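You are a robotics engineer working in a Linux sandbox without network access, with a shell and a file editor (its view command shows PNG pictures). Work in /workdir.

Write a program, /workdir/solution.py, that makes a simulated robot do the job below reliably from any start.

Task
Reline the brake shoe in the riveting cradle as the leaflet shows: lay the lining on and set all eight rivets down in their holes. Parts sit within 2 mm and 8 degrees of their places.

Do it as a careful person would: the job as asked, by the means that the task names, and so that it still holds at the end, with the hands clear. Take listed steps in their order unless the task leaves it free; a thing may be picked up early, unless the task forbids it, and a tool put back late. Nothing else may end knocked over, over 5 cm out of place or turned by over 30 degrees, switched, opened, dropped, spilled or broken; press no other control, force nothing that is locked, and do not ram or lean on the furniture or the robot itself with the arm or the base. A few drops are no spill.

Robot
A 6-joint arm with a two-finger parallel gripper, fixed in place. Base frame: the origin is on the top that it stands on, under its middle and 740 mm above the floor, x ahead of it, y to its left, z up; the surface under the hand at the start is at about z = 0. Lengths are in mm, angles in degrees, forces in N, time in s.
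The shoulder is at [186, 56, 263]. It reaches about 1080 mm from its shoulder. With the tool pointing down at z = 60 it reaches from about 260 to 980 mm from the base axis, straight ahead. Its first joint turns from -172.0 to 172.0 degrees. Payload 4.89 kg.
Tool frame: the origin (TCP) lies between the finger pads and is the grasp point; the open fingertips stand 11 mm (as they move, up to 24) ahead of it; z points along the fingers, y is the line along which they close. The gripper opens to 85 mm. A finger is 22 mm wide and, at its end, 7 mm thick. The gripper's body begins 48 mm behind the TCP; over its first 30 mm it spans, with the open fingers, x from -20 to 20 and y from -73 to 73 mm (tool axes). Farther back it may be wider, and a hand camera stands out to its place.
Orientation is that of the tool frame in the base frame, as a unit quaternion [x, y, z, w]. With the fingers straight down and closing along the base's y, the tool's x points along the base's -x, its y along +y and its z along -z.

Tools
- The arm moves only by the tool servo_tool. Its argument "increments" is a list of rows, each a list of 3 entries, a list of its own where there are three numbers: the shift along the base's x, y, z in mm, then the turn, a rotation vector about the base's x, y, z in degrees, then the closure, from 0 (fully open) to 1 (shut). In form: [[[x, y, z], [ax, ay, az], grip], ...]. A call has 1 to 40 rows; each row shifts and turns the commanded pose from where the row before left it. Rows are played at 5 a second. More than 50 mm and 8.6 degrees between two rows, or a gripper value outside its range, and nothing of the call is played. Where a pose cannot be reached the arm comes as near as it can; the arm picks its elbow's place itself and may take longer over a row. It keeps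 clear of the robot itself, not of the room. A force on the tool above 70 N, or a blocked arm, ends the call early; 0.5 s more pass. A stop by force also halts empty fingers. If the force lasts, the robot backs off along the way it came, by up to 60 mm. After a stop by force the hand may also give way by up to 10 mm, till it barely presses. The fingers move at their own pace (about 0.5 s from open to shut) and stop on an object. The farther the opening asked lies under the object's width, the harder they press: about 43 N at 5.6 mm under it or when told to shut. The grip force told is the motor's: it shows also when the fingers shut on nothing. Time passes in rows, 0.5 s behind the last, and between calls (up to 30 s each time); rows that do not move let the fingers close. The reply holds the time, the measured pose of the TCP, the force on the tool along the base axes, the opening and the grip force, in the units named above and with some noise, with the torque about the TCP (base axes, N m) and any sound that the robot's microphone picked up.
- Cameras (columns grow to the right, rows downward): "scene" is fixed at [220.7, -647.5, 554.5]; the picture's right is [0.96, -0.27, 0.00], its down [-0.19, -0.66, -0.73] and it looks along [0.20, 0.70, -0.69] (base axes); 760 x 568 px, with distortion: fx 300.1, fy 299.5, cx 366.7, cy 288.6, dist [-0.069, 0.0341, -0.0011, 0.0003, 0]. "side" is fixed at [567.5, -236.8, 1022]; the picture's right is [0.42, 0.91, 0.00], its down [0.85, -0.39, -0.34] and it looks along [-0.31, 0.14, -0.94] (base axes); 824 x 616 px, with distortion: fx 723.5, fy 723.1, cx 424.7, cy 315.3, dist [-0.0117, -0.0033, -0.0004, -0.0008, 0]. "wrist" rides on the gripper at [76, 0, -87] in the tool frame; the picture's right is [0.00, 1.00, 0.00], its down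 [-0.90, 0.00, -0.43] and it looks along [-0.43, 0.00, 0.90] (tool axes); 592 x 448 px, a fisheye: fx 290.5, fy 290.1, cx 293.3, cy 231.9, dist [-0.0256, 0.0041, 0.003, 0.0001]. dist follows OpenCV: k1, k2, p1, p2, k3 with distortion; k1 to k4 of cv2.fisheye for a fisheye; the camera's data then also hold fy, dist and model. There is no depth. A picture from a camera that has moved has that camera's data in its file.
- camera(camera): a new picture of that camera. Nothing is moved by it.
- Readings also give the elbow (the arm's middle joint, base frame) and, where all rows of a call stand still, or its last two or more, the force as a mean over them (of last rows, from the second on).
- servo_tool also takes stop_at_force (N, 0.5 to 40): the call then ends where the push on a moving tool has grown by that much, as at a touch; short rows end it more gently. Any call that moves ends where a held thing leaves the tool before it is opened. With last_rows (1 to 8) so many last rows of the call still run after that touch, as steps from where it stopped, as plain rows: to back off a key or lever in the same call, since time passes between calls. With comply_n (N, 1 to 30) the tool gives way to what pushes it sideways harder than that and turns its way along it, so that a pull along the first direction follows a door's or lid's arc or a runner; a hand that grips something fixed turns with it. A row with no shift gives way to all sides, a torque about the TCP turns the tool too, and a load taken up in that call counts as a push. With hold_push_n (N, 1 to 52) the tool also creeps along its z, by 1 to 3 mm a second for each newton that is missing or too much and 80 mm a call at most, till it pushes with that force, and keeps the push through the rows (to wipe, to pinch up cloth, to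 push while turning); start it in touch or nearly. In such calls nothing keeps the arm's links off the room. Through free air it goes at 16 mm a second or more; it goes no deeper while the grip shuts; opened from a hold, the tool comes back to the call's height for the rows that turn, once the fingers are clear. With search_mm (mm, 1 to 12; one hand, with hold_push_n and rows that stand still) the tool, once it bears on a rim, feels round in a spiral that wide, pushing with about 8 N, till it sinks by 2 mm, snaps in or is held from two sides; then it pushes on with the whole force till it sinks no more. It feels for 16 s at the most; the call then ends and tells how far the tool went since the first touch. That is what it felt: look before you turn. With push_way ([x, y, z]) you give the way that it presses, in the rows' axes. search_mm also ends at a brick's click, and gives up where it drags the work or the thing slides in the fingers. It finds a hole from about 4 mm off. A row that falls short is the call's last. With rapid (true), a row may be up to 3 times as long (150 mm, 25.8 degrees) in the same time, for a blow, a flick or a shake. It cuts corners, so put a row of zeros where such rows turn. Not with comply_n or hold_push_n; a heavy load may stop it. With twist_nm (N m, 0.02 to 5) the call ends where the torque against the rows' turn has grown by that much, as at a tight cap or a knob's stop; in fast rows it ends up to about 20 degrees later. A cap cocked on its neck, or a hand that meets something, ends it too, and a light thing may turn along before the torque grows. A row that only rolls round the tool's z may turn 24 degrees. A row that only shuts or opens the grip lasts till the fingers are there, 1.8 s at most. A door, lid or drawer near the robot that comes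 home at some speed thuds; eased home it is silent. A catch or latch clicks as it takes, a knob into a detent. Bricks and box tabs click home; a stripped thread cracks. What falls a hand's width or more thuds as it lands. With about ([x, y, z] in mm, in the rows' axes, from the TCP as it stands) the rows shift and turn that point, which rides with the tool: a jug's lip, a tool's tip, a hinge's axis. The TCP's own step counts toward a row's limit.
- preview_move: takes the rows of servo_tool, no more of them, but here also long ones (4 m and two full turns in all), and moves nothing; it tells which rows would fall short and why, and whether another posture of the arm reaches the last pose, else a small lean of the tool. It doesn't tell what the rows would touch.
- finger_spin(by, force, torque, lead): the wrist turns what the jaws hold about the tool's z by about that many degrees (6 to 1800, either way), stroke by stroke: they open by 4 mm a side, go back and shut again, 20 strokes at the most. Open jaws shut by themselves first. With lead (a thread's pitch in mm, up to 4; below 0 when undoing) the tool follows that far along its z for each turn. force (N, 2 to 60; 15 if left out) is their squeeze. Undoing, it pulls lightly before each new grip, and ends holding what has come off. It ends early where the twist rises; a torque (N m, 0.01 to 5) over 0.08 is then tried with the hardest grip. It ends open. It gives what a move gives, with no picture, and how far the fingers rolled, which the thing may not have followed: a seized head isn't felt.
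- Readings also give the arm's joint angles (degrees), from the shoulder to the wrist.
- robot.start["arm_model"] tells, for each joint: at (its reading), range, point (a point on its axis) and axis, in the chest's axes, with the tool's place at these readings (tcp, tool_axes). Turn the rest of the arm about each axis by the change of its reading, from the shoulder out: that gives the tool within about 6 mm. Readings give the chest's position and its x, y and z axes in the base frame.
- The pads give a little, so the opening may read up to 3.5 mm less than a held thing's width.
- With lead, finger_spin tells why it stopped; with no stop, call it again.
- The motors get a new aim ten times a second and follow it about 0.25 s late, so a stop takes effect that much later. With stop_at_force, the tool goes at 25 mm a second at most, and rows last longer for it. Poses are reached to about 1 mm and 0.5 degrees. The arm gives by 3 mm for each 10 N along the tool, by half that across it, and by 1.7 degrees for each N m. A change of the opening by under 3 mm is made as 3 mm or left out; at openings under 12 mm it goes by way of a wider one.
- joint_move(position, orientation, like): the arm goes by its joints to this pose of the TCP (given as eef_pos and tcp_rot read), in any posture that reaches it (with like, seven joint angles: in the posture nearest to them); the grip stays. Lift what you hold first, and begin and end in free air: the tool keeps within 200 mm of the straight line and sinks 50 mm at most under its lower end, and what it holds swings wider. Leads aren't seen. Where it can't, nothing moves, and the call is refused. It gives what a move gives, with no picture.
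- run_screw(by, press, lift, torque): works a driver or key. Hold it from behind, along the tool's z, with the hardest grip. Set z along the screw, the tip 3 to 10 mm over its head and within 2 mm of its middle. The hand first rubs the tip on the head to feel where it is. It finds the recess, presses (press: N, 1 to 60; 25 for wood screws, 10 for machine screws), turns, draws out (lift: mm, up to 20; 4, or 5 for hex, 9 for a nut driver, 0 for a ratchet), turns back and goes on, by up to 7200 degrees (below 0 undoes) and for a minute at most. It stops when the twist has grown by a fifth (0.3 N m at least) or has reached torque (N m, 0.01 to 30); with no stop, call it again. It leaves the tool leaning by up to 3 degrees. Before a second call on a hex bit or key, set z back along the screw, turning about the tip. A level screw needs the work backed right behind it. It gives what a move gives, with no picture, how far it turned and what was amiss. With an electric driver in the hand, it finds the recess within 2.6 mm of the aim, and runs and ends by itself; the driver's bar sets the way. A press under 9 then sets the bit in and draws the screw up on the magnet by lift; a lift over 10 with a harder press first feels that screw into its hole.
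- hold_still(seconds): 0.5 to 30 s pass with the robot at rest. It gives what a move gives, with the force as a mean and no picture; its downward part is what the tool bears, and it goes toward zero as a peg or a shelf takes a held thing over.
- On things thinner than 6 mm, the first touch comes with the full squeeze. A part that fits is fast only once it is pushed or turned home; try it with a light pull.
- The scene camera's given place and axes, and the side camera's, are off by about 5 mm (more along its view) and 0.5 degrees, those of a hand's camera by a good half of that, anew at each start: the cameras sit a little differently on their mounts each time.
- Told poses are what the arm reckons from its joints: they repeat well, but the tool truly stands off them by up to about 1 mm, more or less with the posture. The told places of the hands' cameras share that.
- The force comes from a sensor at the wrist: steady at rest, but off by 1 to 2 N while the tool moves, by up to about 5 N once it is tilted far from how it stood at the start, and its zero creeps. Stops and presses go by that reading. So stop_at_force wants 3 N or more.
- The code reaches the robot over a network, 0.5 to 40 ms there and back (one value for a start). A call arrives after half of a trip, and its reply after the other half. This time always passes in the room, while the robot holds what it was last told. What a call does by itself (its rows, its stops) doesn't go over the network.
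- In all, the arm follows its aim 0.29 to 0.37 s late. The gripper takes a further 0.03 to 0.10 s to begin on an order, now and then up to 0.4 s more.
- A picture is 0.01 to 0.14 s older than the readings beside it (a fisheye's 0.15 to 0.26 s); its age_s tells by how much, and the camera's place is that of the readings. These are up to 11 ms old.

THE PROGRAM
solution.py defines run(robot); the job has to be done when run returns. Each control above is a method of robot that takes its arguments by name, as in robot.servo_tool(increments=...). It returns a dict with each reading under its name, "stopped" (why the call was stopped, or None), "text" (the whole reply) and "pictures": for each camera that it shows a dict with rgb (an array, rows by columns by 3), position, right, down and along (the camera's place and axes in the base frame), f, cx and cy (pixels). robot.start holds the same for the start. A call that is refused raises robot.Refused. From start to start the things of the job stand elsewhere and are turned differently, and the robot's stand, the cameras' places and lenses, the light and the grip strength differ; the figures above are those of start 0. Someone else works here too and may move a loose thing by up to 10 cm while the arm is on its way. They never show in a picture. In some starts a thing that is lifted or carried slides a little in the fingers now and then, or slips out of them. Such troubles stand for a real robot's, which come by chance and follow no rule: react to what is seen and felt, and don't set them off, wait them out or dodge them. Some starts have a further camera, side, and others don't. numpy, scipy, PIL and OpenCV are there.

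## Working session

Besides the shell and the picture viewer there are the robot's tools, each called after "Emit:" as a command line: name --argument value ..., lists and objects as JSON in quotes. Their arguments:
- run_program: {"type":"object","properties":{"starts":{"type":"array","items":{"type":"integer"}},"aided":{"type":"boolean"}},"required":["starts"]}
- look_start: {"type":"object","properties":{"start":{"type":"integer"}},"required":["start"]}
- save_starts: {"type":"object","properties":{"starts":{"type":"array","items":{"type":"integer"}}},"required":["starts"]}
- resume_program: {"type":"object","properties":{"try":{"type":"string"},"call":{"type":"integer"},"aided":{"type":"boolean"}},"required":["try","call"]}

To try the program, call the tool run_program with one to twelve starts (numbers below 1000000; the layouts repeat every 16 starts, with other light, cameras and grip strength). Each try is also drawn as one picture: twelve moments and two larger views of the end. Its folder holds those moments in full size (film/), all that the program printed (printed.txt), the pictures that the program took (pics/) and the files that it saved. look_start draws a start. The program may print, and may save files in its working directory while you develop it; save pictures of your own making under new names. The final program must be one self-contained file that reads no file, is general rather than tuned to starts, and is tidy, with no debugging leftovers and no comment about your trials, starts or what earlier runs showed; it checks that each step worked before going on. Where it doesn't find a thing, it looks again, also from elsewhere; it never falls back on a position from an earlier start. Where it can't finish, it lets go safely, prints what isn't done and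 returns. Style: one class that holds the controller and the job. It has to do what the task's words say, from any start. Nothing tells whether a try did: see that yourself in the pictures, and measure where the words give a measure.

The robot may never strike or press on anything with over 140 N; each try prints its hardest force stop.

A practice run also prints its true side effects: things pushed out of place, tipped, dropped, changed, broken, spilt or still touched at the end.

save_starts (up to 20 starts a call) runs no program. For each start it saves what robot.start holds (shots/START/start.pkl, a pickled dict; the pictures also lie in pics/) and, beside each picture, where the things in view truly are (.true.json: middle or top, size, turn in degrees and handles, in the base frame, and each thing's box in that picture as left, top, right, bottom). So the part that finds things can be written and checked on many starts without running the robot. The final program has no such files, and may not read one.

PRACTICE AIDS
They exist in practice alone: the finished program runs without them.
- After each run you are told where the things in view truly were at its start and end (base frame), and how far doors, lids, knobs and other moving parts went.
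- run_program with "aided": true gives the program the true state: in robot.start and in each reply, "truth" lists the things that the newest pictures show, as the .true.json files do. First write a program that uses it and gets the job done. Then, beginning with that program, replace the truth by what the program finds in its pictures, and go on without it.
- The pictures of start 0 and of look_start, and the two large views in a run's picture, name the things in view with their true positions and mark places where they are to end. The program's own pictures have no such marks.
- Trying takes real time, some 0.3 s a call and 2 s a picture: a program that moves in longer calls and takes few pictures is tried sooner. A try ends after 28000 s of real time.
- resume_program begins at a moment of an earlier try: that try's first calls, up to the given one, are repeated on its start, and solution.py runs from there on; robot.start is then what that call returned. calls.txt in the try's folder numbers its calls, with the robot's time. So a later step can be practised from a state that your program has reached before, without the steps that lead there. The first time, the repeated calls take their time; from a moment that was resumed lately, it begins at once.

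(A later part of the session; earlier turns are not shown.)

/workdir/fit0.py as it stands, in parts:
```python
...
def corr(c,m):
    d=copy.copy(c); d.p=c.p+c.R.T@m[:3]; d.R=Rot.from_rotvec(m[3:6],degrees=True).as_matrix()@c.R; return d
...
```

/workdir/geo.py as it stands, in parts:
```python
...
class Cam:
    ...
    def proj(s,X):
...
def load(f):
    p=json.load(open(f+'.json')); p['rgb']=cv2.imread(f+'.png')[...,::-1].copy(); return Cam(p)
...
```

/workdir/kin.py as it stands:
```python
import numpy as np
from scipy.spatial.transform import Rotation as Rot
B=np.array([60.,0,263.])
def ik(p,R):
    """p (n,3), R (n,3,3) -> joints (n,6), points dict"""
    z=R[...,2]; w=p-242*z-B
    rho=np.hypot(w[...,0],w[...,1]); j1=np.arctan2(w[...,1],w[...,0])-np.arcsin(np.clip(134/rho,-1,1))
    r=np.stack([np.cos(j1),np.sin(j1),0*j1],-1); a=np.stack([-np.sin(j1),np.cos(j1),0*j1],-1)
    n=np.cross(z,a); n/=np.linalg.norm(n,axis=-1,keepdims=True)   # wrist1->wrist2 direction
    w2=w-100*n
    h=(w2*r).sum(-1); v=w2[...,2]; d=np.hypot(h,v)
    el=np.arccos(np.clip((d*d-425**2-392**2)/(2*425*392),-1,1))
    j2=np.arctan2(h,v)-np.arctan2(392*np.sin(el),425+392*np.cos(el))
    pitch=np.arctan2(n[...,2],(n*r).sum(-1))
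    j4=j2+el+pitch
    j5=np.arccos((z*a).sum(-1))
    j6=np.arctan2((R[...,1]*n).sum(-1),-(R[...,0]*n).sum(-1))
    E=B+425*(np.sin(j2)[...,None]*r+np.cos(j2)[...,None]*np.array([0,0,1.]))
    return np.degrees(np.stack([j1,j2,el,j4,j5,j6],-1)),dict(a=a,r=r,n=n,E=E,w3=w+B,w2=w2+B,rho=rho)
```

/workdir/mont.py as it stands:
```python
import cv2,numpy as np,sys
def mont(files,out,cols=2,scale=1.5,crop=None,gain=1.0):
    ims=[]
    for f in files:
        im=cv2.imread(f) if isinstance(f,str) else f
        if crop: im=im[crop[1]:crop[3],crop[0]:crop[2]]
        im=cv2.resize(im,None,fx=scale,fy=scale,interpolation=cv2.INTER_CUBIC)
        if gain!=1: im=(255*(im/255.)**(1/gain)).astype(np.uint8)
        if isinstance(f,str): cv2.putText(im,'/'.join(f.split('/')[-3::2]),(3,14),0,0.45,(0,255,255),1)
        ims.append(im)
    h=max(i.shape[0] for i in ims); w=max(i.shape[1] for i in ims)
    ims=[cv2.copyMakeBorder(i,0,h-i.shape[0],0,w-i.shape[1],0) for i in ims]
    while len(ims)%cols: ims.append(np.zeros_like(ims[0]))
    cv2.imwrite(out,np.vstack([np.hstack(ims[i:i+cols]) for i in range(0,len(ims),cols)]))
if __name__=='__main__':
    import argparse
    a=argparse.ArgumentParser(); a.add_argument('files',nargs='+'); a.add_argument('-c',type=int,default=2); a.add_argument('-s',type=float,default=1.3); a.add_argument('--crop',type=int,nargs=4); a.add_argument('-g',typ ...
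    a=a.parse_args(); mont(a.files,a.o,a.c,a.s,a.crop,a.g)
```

```bash
cd /workdir; cat > lib.py <<'E'
import numpy as np, pickle, time, os
from scipy.spatial.transform import Rotation as Rot
np.set_printoptions(precision=2,suppress=True,linewidth=170)
def pose(r): return np.array(r['eef_pos'],float), Rot.from_quat(r['tcp_rot'])
def down(yaw,tilt=0): return Rot.from_euler('z',yaw,degrees=True)*Rot.from_euler('y',tilt,degrees=True)*Rot.from_quat([0,1,0,0])
def rows(p0,R0,p1,R1,g,step=40,ang=8):
    d=np.array(p1)-p0; w=(R1*R0.inv()).as_rotvec(degrees=True)
    n=int(max(1,np.ceil(np.linalg.norm(d)/step),np.ceil(np.linalg.norm(w)/ang)))
    return [[(d/n).tolist(),(w/n).tolist(),g]]*n
class Arm:
    def __init__(s,robot):
        s.robot=robot; s.r=robot.start; s.p,s.R=pose(s.r); s.g=0.; s.log=[]; s.f=open('log.txt','w')
    def say(s,*a): print(*a,file=s.f,flush=True)
    def go(s,p=None,R=None,g=None,still=1,step=40,tag='',**k):
        p=s.p if p is None else np.array(p,float); R=s.R if R is None else R
        if g is not None: s.g=float(np.clip(1-g/85,0,1))
        rr=rows(s.p,s.R,p,R,s.g,step)+[[[0,0,0],[0,0,0],s.g]]*still
        while rr:
            r=s.robot.servo_tool(increments=rr[:40],**k); rr=rr[40:]
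        s.r=r; q,Q=pose(r); s.p,s.R=p,R
        s.say(tag,p,'err',q-p,r['stopped'],r['opening'],r['grip_force'],r['force'])
        if r['stopped'] or np.linalg.norm(q-p)>4: s.p,s.R=q,Q
        return r
    def pic(s,name=''):
        r=s.robot.camera(camera='wrist'); s.log.append((name,s.r,r['pictures']['wrist'],r.get('truth')))
        return r
    def done(s): pickle.dump(s.log,open('log.pkl','wb'))
E
cat > solution.py <<'E'
import sys; sys.path.insert(0,'/workdir')
from lib import *
def run(robot):
    a=Arm(robot)
    a.go([400,-300,330]); a.go([330,100,250],down(-90))
    L=np.array([286.1,212.8,52]); Ry=down(-98.2)
    a.go(L+[0,0,70],Ry,g=72); a.pic('pre')
    a.go(L+[0,0,9],step=15,stop_at_force=10); a.go(g=48,still=3); a.go(L+[0,0,60],step=15); a.pic('held')
    a.go(L+[0,0,140]); S=np.array([309.9,-75.4,110])
    a.go(S+[0,0,80],down(-90)); a.go(S+[0,0,30]); a.pic('over')
    a.go(S+[0,0,5],step=3,stop_at_force=10,tag='lay'); a.go(g=70,still=2); a.go(S+[0,0,60],step=15); a.pic('laid')
    a.go([370,-75,150],down(0)); a.pic('laid')
    riv=[(348,-305,33),(348,-351,33),(281,-229,33),(252,-377,33)]
    holes=[(10,16,-90,0,0),(-10,16,0,1.0,0),(-30,16,-90,0,0),(30,16,0,0,1.0)]
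    for r,(ang,v,yaw,ex,ey) in zip(riv,holes):
        r=np.array(r,float); tip=23.3
        a.go([a.p[0],a.p[1],200]); a.go(r+[0,0,160],down(-90),g=30); a.go(r+[0,0,tip+15]); a.pic('pre')
        a.go(r+[0,0,tip-6],step=10); a.go(g=8,still=3,tag='grip'); a.go(r+[0,0,60],step=15); a.pic('held')
        a.go(r+[0,0,160])
        n=np.array([0,np.sin(np.radians(ang)),np.cos(np.radians(ang))]); H=S-[0,0,162]+n*162+[v+ex,ey,0]
        R=Rot.from_euler('x',-ang,degrees=True)*down(yaw)
        a.go(H+n*90,R); a.go(H+n*(tip+15+5),step=15); a.pic('over')
        for d in (6,8,10,12,13.5 if abs(ang)<20 else 12):
            r=a.go(H+n*(tip+15-d),step=3,stop_at_force=12,tag=f'in{d}',still=2)
            if r['stopped']: break
        a.pic('in')
        a.go(g=22,still=3); a.pic('rel'); a.go(H+n*(tip+30),step=15); r=a.pic('after')
        a.say([ (t['centre'],t['tilt'],t['foot_top_z']) for t in r['truth'] if t['centre'][2]>60 and 'leaf' not in t['name']])
    a.go([370,-75,170],down(0)); a.pic('end')
    a.done()
E
```

```text
(no output)
```

Emit:
run_program --starts '[0]' --aided true

```text
start 0: the program ran to its end; ended at 128 s after 108 calls; force stops 0; side effects: none; picture: runs/006_start0/film.png
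truly, at the start (base frame, mm): new brake lining middle [286.0, 213.0, 32.0], turned -98.0 degrees; brass rivet middle [225.0, -30.0, 10.0], turned -107.0 degrees; brass rivet middle [396.0, -188.0, 10.0], turned 53.0 degrees; brass rivet middle [281.0, -229.0, 22.0], turned -98.0 degrees; brass rivet middle [348.0, -305.0, 22.0], turned -90.0 degrees; brass rivet middle [167.0, -301.0, 10.0], turned -59.0 degrees; brass rivet middle [348.0, -351.0, 22.0], turned -90.0 degrees; brass rivet middle [252.0, -377.0, 22.0], turned -80.0 degrees; brass rivet middle [427.0, -420.0, 22.0], turned 135.0 degrees; rivet board middle [343.0, -328.0, 10.0], turned -90.0 degrees
truly, at the end (base frame, mm): new brake lining middle [310.0, -75.0, 89.0], turned -90.0 degrees; brass rivet middle [225.0, -30.0, 10.0], turned -107.0 degrees; brass rivet middle [396.0, -188.0, 10.0], turned 53.0 degrees; brass rivet middle [325.0, -149.0, 76.0], turned -102.0 degrees; brass rivet middle [326.0, -49.0, 92.0], turned -87.0 degrees; brass rivet middle [167.0, -301.0, 10.0], turned -59.0 degrees; brass rivet middle [326.0, -100.0, 92.0], turned 7.0 degrees; brass rivet middle [326.0, -1.0, 76.0], turned 10.0 degrees; brass rivet middle [427.0, -420.0, 22.0], turned 135.0 degrees; riveting cradle middle [310.0, -75.0, 49.0], turned -90.0 degrees; relining leaflet middle [571.0, -56.0, 133.0], turned -92.0 degrees; rivet board middle [343.0, -328.0, 10.0], turned -90.0 degrees; lining board middle [306.0, 210.0, 6.0], turned -98.0 degrees
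```

```bash
cd /workdir; grep -v '^ \[.*None' runs/006_start0/log.txt; ls runs/006_start0/pics/*wrist.png | xargs -n1 basename | tr '\n' ' '
```

```text
lay [309.9 -75.4 115. ] err [ 0.2 -0.3  3. ] stopped in row 10: the force on the tool changed by as much as was asked; the commanded pose now lies on the row's line, as far along as the tool got 55.9 42.8 [0.2, 0.4, -2.3]
grip [ 348.  -305.    50.3] err [ 0.  -1.1 -0.9] None 16.1 29.5 [0.5, 0.1, 0.3]
in6 [325.9  -41.66 139.35] err [-0.3  -0.54 -0.45] None 16.1 29.3 [-0.1, 0.5, 0.4]
in8 [325.9  -42.01 137.38] err [-0.3   0.01 -0.78] None 16.1 30.2 [0.1, 0.3, 0.1]
in10 [325.9  -42.35 135.41] err [-0.7  -0.55 -0.31] None 16.1 29.5 [0.5, 0.3, 1.3]
in12 [325.9  -42.7  133.44] err [-0.5   0.   -0.64] None 16.1 29.8 [-0.2, 0.5, 0.4]
in13.5 [325.9  -42.96 131.96] err [-0.3  -0.64 -0.86] None 16.1 29.2 [0.2, -0.2, -0.1]
[([310.0, -75.0, 89.0], 0, [69.0, 109.0]), ([326.0, -49.0, 92.0], 9, [81.0, 104.0])]
grip [ 348.  -351.    50.3] err [ 0.  -0.4 -0.8] None 16.1 42.8 [0.1, 0.0, 0.4]
in6 [ 326.9  -109.14  139.35] err [-0.3  -0.86 -0.35] None 16.1 42.6 [0.8, -0.7, 0.0]
in8 [ 326.9  -108.79  137.38] err [-0.1  -0.01 -0.68] None 16.1 42.9 [0.4, -0.4, 0.1]
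in10 [ 326.9  -108.45  135.41] err [ 0.   -0.25  0.29] None 16.1 43.2 [0.4, 0.6, 3.5]
in12 [ 326.9  -108.1   133.44] err [ 0.2  -0.3   1.86] None 16.1 42.7 [0.0, 2.2, 9.3]
in13.5 [ 326.9  -107.84  131.96] err [ 0.2  -0.46  2.94] None 16.1 42.9 [-1.4, 2.7, 13.3]
[([310.0, -75.0, 89.0], 0, [69.0, 109.0]), ([326.0, -49.0, 92.0], 9, [81.0, 104.0]), ([325.0, -101.0, 92.0], 9, [81.0, 104.0])]
grip [ 281.  -229.    50.3] err [ 0.  -0.8 -0.4] None 15.6 25.8 [0.5, -0.5, 0.5]
in6 [ 325.9  -172.55  116.27] err [ 0.1  -0.75 -1.07] None 15.6 25.7 [1.0, -1.3, 0.7]
in8 [ 325.9  -171.55  114.54] err [ 0.3  -1.25  0.36] None 15.6 25.5 [0.2, -1.2, 5.9]
in10 [ 325.9  -170.55  112.8 ] err [-0.2  -2.15  2.  ] None 15.6 25.6 [1.4, -2.1, 8.8]
in12 [ 325.9  -169.55  111.07] err [-0.3  -0.85 -0.77] None 15.6 26.1 [1.5, -1.1, 0.1]
in12 [ 325.9  -169.55  111.07] err [-0.3  -0.85 -0.77] None 15.6 25.8 [1.4, -1.2, 0.1]
[([310.0, -75.0, 89.0], 0, [69.0, 109.0]), ([325.0, -149.0, 76.0], 27, [63.0, 90.0]), ([326.0, -50.0, 92.0], 9, [81.0, 104.0]), ([325.0, -101.0, 92.0], 9, [81.0, 104.0])]
grip [ 252.  -377.    50.3] err [ 0.2 -1.  -0.7] None 15.6 31.3 [-0.1, -0.4, 3.0]
in6 [325.9   22.75 116.27] err [ 0.2  -0.75 -0.87] None 15.6 31.2 [-0.4, 1.1, 0.7]
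in8 [325.9   21.75 114.54] err [ 0.3  -0.55  0.26] None 15.6 31.3 [-0.4, 1.0, 3.6]
in10 [325.9   20.75 112.8 ] err [ 0.4  -0.25  1.6 ] None 15.6 31.4 [-0.9, 0.6, 6.5]
in12 [325.9   19.75 111.07] err [ 0.4  -0.85 -0.27] None 15.6 32.0 [0.2, -0.2, 1.6]
in12 [325.9   19.75 111.07] err [ 0.4  -1.05 -0.27] None 15.6 31.3 [-0.6, 0.5, 0.9]
[([310.0, -75.0, 89.0], 0, [69.0, 109.0]), ([325.0, -149.0, 76.0], 27, [63.0, 90.0]), ([326.0, -49.0, 92.0], 9, [81.0, 104.0]), ([326.0, -100.0, 92.0], 9, [81.0, 104.0]), ([326.0, -1.0, 76.0], 27, [63.0, 90.0])]
000_wrist.png 005_wrist.png 010_wrist.png 014_wrist.png 019_wrist.png 022_wrist.png 027_wrist.png 031_wrist.png 036_wrist.png 043_wrist.png 046_wrist.png 048_wrist.png 053_wrist.png 057_wrist.png 062_wrist.png 069_wrist.png 072_wrist.png 074_wrist.png 079_wrist.png 084_wrist.png 088_wrist.png 095_wrist.png 098_wrist.png 100_wrist.png 105_wrist.png 109_wrist.png 114_wrist.png 121_wrist.png 124_wrist.png 126_wrist.png 128_wrist.png 
```

```bash
cd /workdir; P=runs/006_start0/pics; python3 mont.py $P/{010,014,019,022,126,128}_wrist.png -s 1.0 -c 3 -g 1.2; python3 mont.py $P/{031,036,043,046,088,095,098,114}_wrist.png -s 2.4 -c 4 -g 1.2 --crop 200 190 380 350 -o v/b.png
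```

```text
(no output)
```

View /workdir/v/a.png

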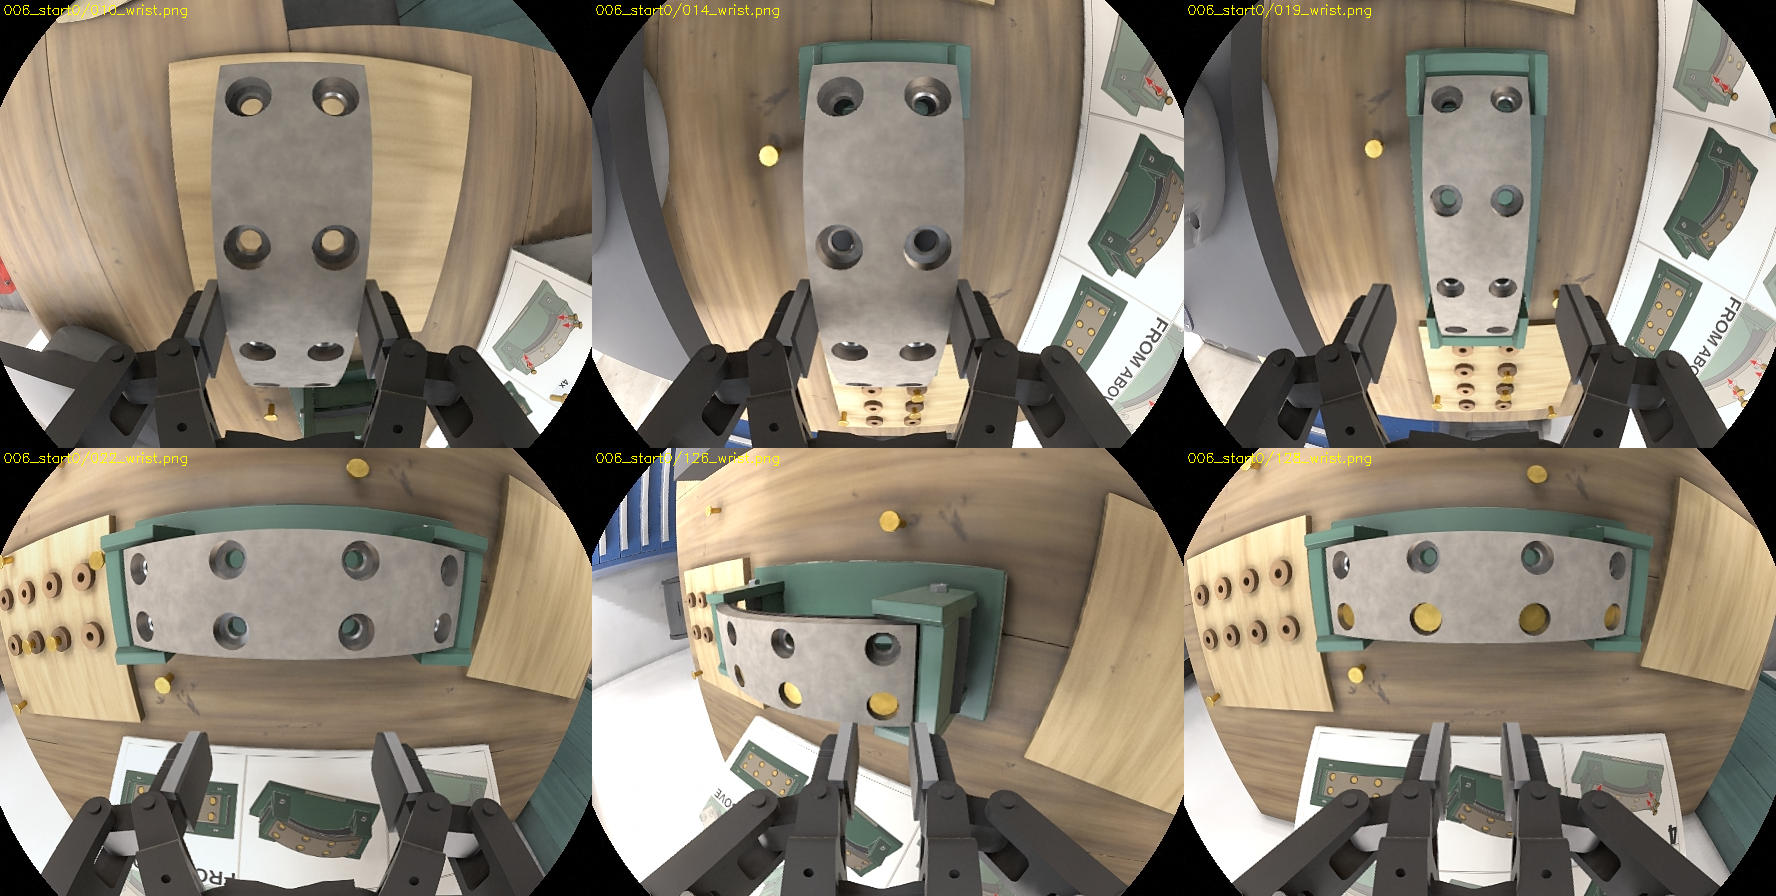

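View /workdir/v/b.png

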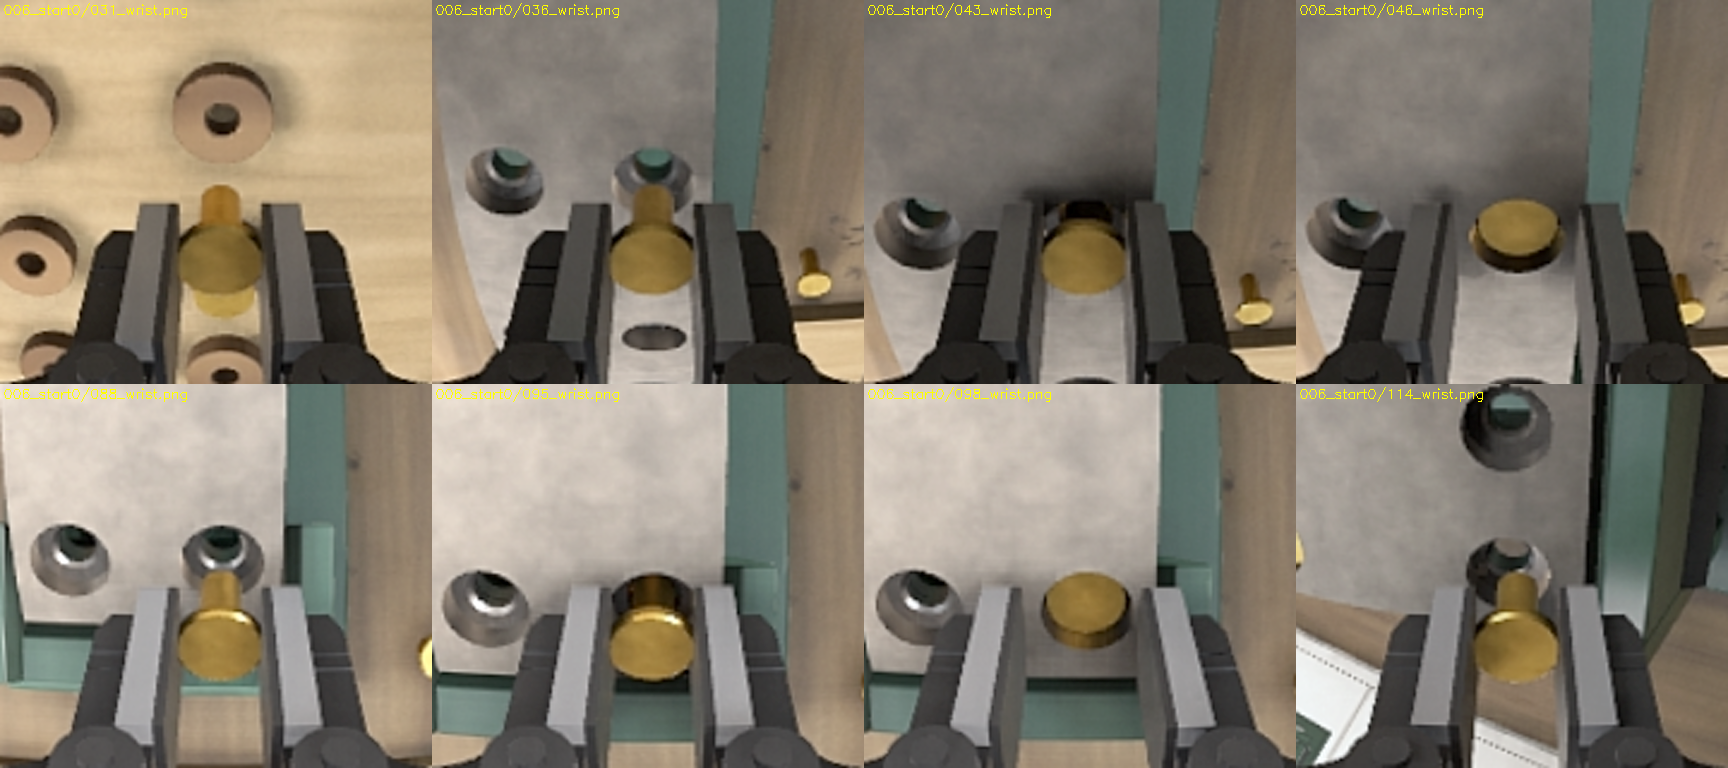

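```bash
cd /workdir; cat > /tmp/a.py <<'E'
import sys; sys.path.insert(0,'/workdir')
from fit0 import *
import pickle
from mont import mont
log=pickle.load(open('runs/003_start0/log.pkl','rb'))
G=[(r['opening'],p) for n,r,p in log if n=='g']
s,c=np.sin(np.radians(25.5)),np.cos(np.radians(25.5))
def toolcam(p):
    q=dict(p); q.update(position=[76.4,0,-86.7],right=[0,1,0],down=[-c,0,-s],along=[-s,0,c]); k=Cam(q); k.sm=cv2.GaussianBlur(np.sqrt(k.rgb.astype(np.float32)*255),(0,0),.6); return k
tip=lambda h: -33+np.sqrt(57.5**2-(h-5.6)**2)
def segs(o):
    h=o/2; t=tip(h); L=[]
    for s in (-1,1):
        L+=[([11,s*h,t],[11,s*(h+7.5),t]),([11,s*h,t],[-11,s*h,t]),([-11,s*h,t],[-11,s*h,t-37.5]),([11,s*h,t],[11,s*h,t-37.5]),([11,s*(h+7.5),t],[11,s*(h+7.5),t-37.5]),([11,s*(h+7.5),t-37.5],[11,s*h,t-37.5]),([11,s*h,t-37.5],[-11,s*h,t-37.5])]
    return np.array(L,float)
m=np.load('x0.npy')[18:]
ims=[]
for o,p in (G[0],G[2],G[7]):
    k=corr(toolcam(p),m); S=7; x0,y0=(130,265) if o>80 else (165,265) if o>40 else (215,265)
    im=cv2.resize((255*(k.rgb[y0:y0+135,x0:x0+85,::-1]/255.)**.55).astype(np.uint8),None,fx=S,fy=S,interpolation=cv2.INTER_CUBIC)
    for a,b in segs(o):
        for u in (k.proj(np.linspace(a,b,12))-[x0,y0]+.5)*S: cv2.circle(im,tuple(u.astype(int)),1,(0,0,255),-1)
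    ims.append(im)
mont(ims,'v/a.png',3,1)
E
python3 /tmp/a.py
```

```text
(no output)
```

View /workdir/v/a.png

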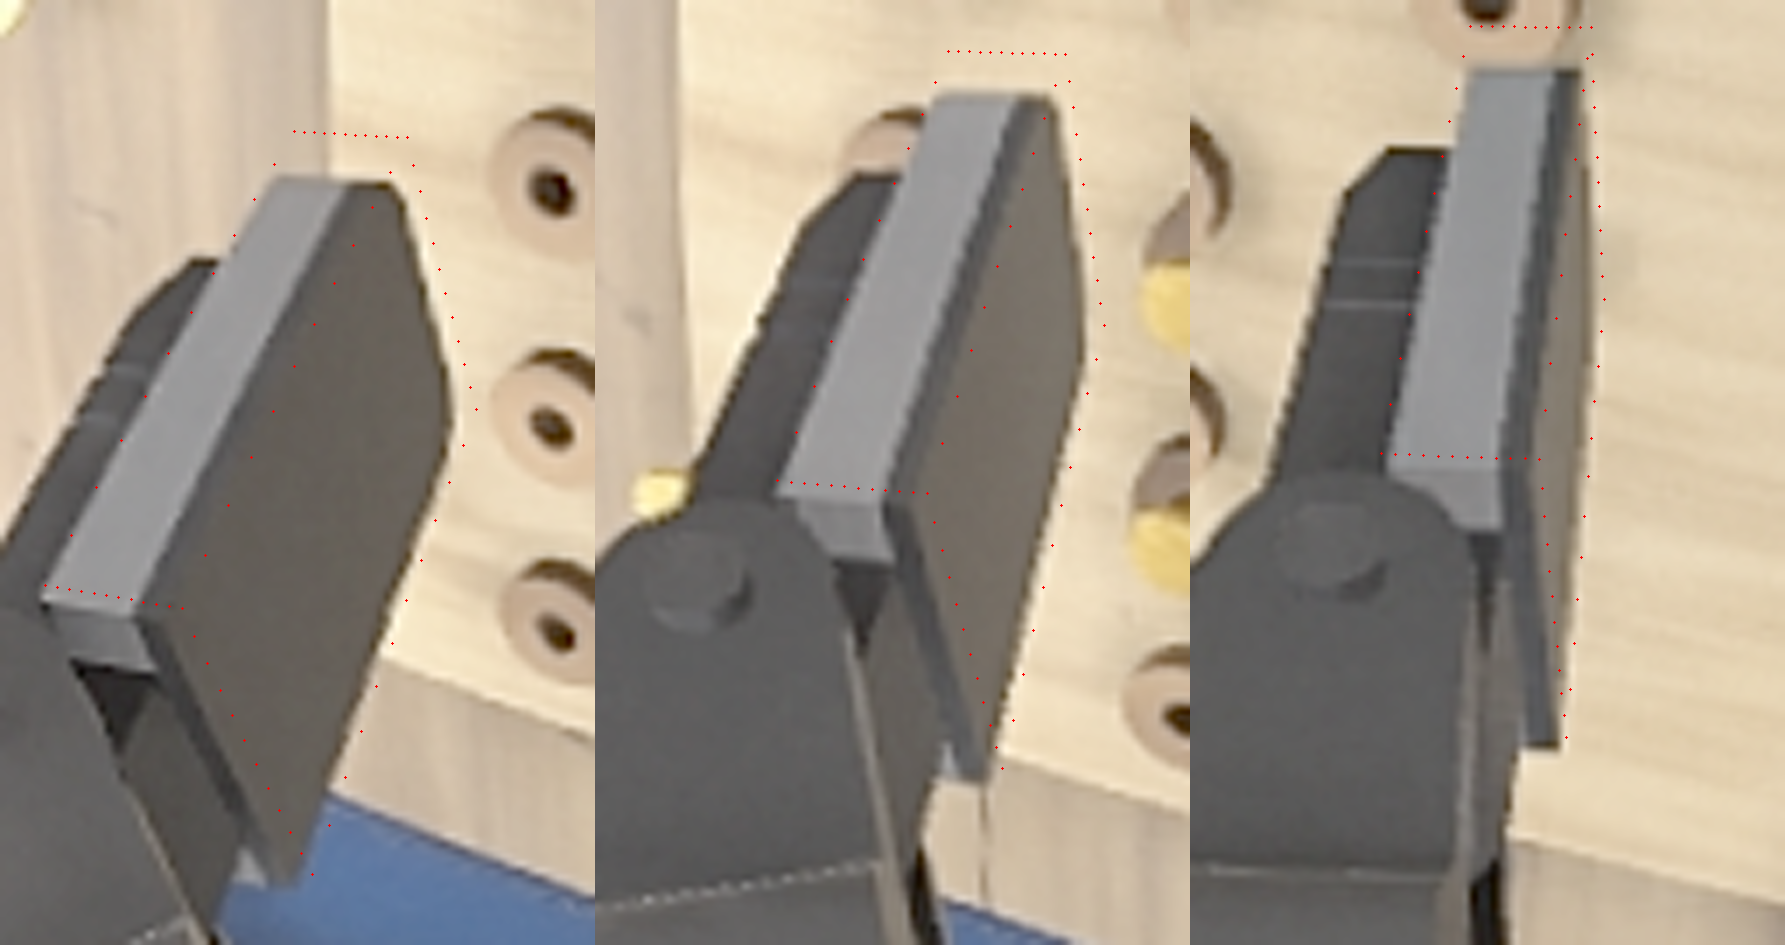

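```bash
cd /workdir; cat > /tmp/a.py <<'E'
import sys; sys.path.insert(0,'/workdir')
import pickle,re,collections
from kin import *
from scipy.optimize import least_squares
np.set_printoptions(precision=1,suppress=True,linewidth=170)
D=pickle.load(open('prev.pkl','rb'))
P=[];Q=[];U=[]
for way,k,why,sh in D:
    if k>3 and 'body' in why:
        p=way[k-1][0]; u=way[k-2][0]-p; u/=np.linalg.norm(u); P.append(p+u*sh); Q.append(way[k-1][1]); U.append(u)
P=np.array(P); R=Rot.from_quat(Q).as_matrix(); U=np.array(U)
J,K=ik(P,R)
print(np.histogram(J[:,2],[140,145,150,155,157,158,158.5,159,159.5,160]))
def hand(o):
    h=o/2; t=-33+np.sqrt(57.5**2-(h-5.6)**2); S=[]
    for s in (-1,1):
        S+=[(x,s*y,z,0) for x in (-11,0,11) for y in (h,h+7.5) for z in (t,t-10)]
        S+=[(x,s*(h+13),z,1) for x in (-9,9) for z in (t-13,t-25,t-37)]
        S+=[(x,s*(h+y),t-z,9) for x in (-10,10) for y,z in ((8,45),(26,51))]
        S+=[(x,s*y,z,10) for x in (-10,10) for y,z in (((h+26+58)/2,(t-51-68)/2),(58,-68),(50,-85))]
    S+=[(0,0,-70,24),(0,0,-95,42),(0,0,-125,42),(0,0,-160,42),(0,0,-200,42),(0,0,-242,50),(52,0,-105,14),(83,0,-100,30)]
    return np.array(S,float)
H=hand(25.5); X=P[:,None]+np.einsum('nij,kj->nki',R,H[:,:3])
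a=K['a'][:,None]; q=X-B
al=(q*a).sum(-1); rad=np.linalg.norm(q-al[...,None]*a,axis=-1)
def cyl(al,rad,top,r): 
    e=np.stack([al-top,rad-r],-1); return np.linalg.norm(np.maximum(e,0),axis=-1)+np.minimum(e.max(-1),0)
sh=cyl(al,rad,205,62)-H[:,3]
pl=np.linalg.norm(X-np.clip(X,[-130,-210,70],[150,130,100]),axis=-1)-H[:,3]
col=cyl(q[...,2],np.hypot(q[...,0],q[...,1]),60,65)-H[:,3]
E=K['E']; post=np.min([np.linalg.norm((E+K['a']*k)[:,:2]-[-88,-170],axis=1) for k in (0,70,140)],0)
m=(J[:,2]<158.3)
for i in np.where(m)[0][np.argsort(J[m,2])]:
    if min(sh[i].min(),pl[i].min(),col[i].min())>9 or min(sh[i].min(),pl[i].min())<-1: print(J[i],'sh',sh[i].min().round(),sh[i].argmin(),'pl',pl[i].min().round(),pl[i].argmin(),'col',col[i].min().round(),'post',post[i].round())
print(m.sum(),len(H),np.percentile(sh.min(1),[0,1,5,25]),np.percentile(pl.min(1),[0,1,5,25]),np.percentile(post,[0,1,2,5]))
E
python3 /tmp/a.py | cut -c1-120 | (head -70; tail -1)
```

```text
(array([  7,  31,  54,  28,  14,  16, 192, 232, 113]), array([140. , 145. , 150. , 155. , 157. , 158. , 158.5, 159. , 15
[ -69.5  -29.1  139.5   77.7   86.1 -128.9] sh 26.0 40 pl 140.0 38 col 80.0 post 371.0
[ -58.7  -30.3  142.1   82.1   92.9 -102.4] sh 24.0 47 pl 118.0 10 col 70.0 post 355.0
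[-37.7 -41.3 143.1  79.3  89.1   9. ] sh 28.0 21 pl 130.0 2 col 63.0 post 350.0
[-72.7 -43.8 143.8  73.1  68.1  86. ] sh -9.0 19 pl 194.0 30 col 117.0 post 455.0
[ 50.  -17.  144.2 123.2 105.3 124.2] sh 151.0 23 pl 125.0 2 col 174.0 post 101.0
[  12.6  -40.2  144.5   81.3  114.4 -116.7] sh 20.0 47 pl 117.0 2 col 20.0 post 163.0
[-56.6 -50.6 144.5  80.8  72.3  20.9] sh 19.0 21 pl 182.0 2 col 90.0 post 445.0
[   3.8  -41.6  145.4   79.2  104.1 -154.2] sh 12.0 47 pl 100.0 10 col 22.0 post 202.0
[-83.8 -30.5 145.5  83.6 106.  -31.4] sh 20.0 49 pl 86.0 2 col 22.0 post 404.0
[-58.3 -34.4 145.7  86.4  90.9 -47. ] sh 23.0 49 pl 104.0 10 col 32.0 post 375.0
[ 43.5 -18.3 145.8 120.4  99.5  -9.4] sh 88.0 63 pl 108.0 10 col 108.0 post 93.0
[ 24.  -45.2 146.1  84.3 117.   71.7] sh 20.0 21 pl 122.0 38 col 18.0 post 136.0
[-108.6  -58.6  146.4   87.8   90.   -50.3] sh 23.0 53 pl 134.0 0 col 22.0 post 578.0
[ 35.2 -21.8 146.4 124.3  88.4 106.7] sh 133.0 23 pl 141.0 2 col 177.0 post 81.0
[-32.7 -54.8 146.6  89.8  89.5  68.1] sh 24.0 25 pl 148.0 2 col 62.0 post 386.0
[-52.7 -59.7 146.8  87.1  90.   -1.2] sh 9.0 63 pl 148.0 10 col 50.0 post 468.0
[  41.8  -18.7  147.   152.8   84.6 -159.8] sh 218.0 59 pl 241.0 50 col 219.0 post 92.0
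[-100.7  -43.2  147.3   90.4   89.2   97. ] sh 21.0 22 pl 91.0 30 col 85.0 post 498.0
[ -9.1 -55.4 147.7  92.3  90.  -78.4] sh 25.0 53 pl 132.0 38 col 45.0 post 300.0
[  38.1  -20.   147.7  155.6   84.3 -100.6] sh 211.0 51 pl 237.0 54 col 215.0 post 87.0
[-87.9  20.5 147.8 138.9  73.1 -71.3] sh 165.0 54 pl -12.0 63 col 142.0 post 155.0
[ 40.5 -19.1 147.8 133.4 124.1  67. ] sh 150.0 26 pl 160.0 10 col 147.0 post 90.0
[ 40.7 -19.2 148.  120.6  98.   54.4] sh 103.0 63 pl 87.0 6 col 131.0 post 89.0
[ -50.   -46.5  148.5   84.6  103.4 -161.9] sh 19.0 47 pl 100.0 8 col 30.0 post 409.0
[-31.9 -57.9 148.5  90.6  90.  130.1] sh 20.0 22 pl 141.0 2 col 82.0 post 393.0
[-10.9 -54.7 148.6  93.9  90.   80.6] sh 25.0 26 pl 129.0 2 col 70.0 post 304.0
[-73.4 -57.4 148.7  90.3  89.7 130.5] sh 18.0 22 pl 129.0 30 col 82.0 post 515.0
[ 13.4 -54.1 149.2  94.5  89.9 110.1] sh 23.0 23 pl 113.0 0 col 90.0 post 207.0
[-43.7 -57.9 149.6  91.7  90.  -46.8] sh 12.0 63 pl 141.0 38 col 12.0 post 433.0
[ -14.4  -36.6  149.8   89.4   65.4 -123.3] sh 10.0 50 pl 119.0 38 col 116.0 post 253.0
[ 36.4 -21.2 149.9 125.9  87.9  90.1] sh 115.0 26 pl 115.0 2 col 152.0 post 83.0
[ -6.4 -26.  150.   96.6  86.2 -82.9] sh 24.0 54 pl 53.0 36 col 67.0 post 194.0
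[-22.1 -54.9 150.1  97.   84.   91.9] sh 25.0 23 pl 140.0 2 col 95.0 post 348.0
[-54.7 -44.3 150.4  95.7  99.6 -67.6] sh 20.0 54 pl 97.0 38 col 34.0 post 413.0
[-42.9 -57.9 150.5 100.1 100.9  27.1] sh 9.0 63 pl 141.0 10 col 54.0 post 431.0
[-121.2  -57.2  150.5   91.6   62.5  -65.1] sh 13.0 63 pl 135.0 10 col 68.0 post 580.0
[-54.1 -56.2 150.6  94.4  90.   54.9] sh 18.0 26 pl 128.0 2 col 58.0 post 460.0
[-92.3 -48.6 150.8 102.1  90.  -14.7] sh 9.0 63 pl 97.0 10 col 46.0 post 514.0
[-105.   -47.2  150.9   93.    69.7   81.4] sh 12.0 23 pl 122.0 30 col 120.0 post 524.0
[ -38.6  -51.1  151.5   94.1   79.  -147.7] sh 24.0 51 pl 134.0 30 col 82.0 post 392.0
[-69.7 -56.5 151.6  94.   97.4 144.7] sh 21.0 23 pl 104.0 30 col 69.0 post 503.0
[ -70.6  -56.9  151.8   94.9   90.  -164.3] sh 40.0 50 pl 113.0 30 col 61.0 post 506.0
[-82.2 -58.6 152.3  98.2  75.5  92.6] sh 17.0 23 pl 158.0 2 col 109.0 post 539.0
[-54.4 -57.6 152.3  94.7  90.   44.7] sh -2.0 63 pl 118.0 2 col 55.0 post 466.0
[-80.5 -33.7 152.3 104.4  83.3 -30.5] sh 9.0 63 pl 86.0 10 col 53.0 post 417.0
[-70.9 -51.8 153.1 102.3  81.8 -98.2] sh 24.0 51 pl 135.0 38 col 85.0 post 487.0
[  31.7  -26.9  153.2  115.4  120.5 -121.8] sh 70.0 51 pl 81.0 0 col 69.0 post 71.0
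[-52.  -55.  153.4  98.4  87.3 128.2] sh 17.0 23 pl 130.0 30 col 91.0 post 449.0
[-89.2  18.9 153.4 162.5  97.4 -97.2] sh 177.0 61 pl -4.0 53 col 150.0 post 153.0
[-78.2 -51.3 153.5 103.   89.5 113.3] sh 25.0 23 pl 101.0 30 col 97.0 post 501.0
[ 26.4  14.6 153.6 140.  100.2  46.6] sh 107.0 63 pl -1.0 21 col 90.0 post 327.0
[-75.5 -20.1 153.7 101.8  78.3  53.6] sh 25.0 26 pl 92.0 19 col 83.0 post 331.0
[ -25.6  -42.5  153.9   98.2  116.9 -115.8] sh 16.0 51 pl 80.0 0 col 21.0 post 314.0
[-18.1 -52.8 154.  101.9  73.3  88.9] sh 19.0 23 pl 130.0 2 col 115.0 post 325.0
[ 37.7 -20.4 154.  132.7  97.  -20.5] sh 64.0 63 pl 89.0 10 col 84.0 post 85.0
[-116.3  -53.1  154.3  102.2   79.5   48.1] sh 16.0 63 pl 78.0 2 col 89.0 post 561.0
[  -6.7  -45.9  154.4  102.7   80.7 -126.8] sh 25.0 51 pl 84.0 34 col 86.0 post 258.0
[ 43.1 -18.5 154.4 115.4 109.   73.1] sh 56.0 26 pl 13.0 28 col 63.0 post 92.0
[-68.9 -50.9 154.5 103.6  90.   63.2] sh 23.0 26 pl 99.0 2 col 68.0 post 478.0
[ 22.9 -32.7 154.5 103.2 104.1 -60.2] sh 23.0 54 pl 31.0 0 col 29.0 post 103.0
[-112.5  -50.6  154.6  100.2   91.8 -146.9] sh 29.0 51 pl 65.0 10 col 57.0 post 547.0
[ 39.8 -19.6 154.6 135.   90.  -61.6] sh 104.0 63 pl 110.0 38 col 109.0 post 88.0
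[-65.7 -51.2 154.7 105.   93.1  97.4] sh 24.0 23 pl 100.0 2 col 80.0 post 472.0
[-46.1 -31.7 154.8 101.3  89.2  43. ] sh -3.0 63 pl 64.0 2 col 60.0 post 331.0
[-13.4  50.  154.8 232.   71.7  -3.2] sh 141.0 61 pl 152.0 63 col 168.0 post 474.0
[ 36.8 -21.2 154.9 135.3  91.8  83.7] sh 110.0 26 pl 95.0 2 col 135.0 post 82.0
[-39.1 -29.9 155.  104.6  80.1 -80.7] sh 21.0 54 pl 94.0 38 col 62.0 post 304.0
[ -49.4  -69.8  155.1  101.   103.3 -149.8] sh 32.0 51 pl 126.0 30 col 32.0 post 486.0
[ 18.9 -48.3 155.2 106.9  90.   99.6] sh 27.0 23 pl 74.0 2 col 91.0 post 167.0
141 64 [-9.2  2.  12.9 56.7] [-11.8  -0.7   4.6  52.2] [ 70.8  86.1  92.5 140.3]
```

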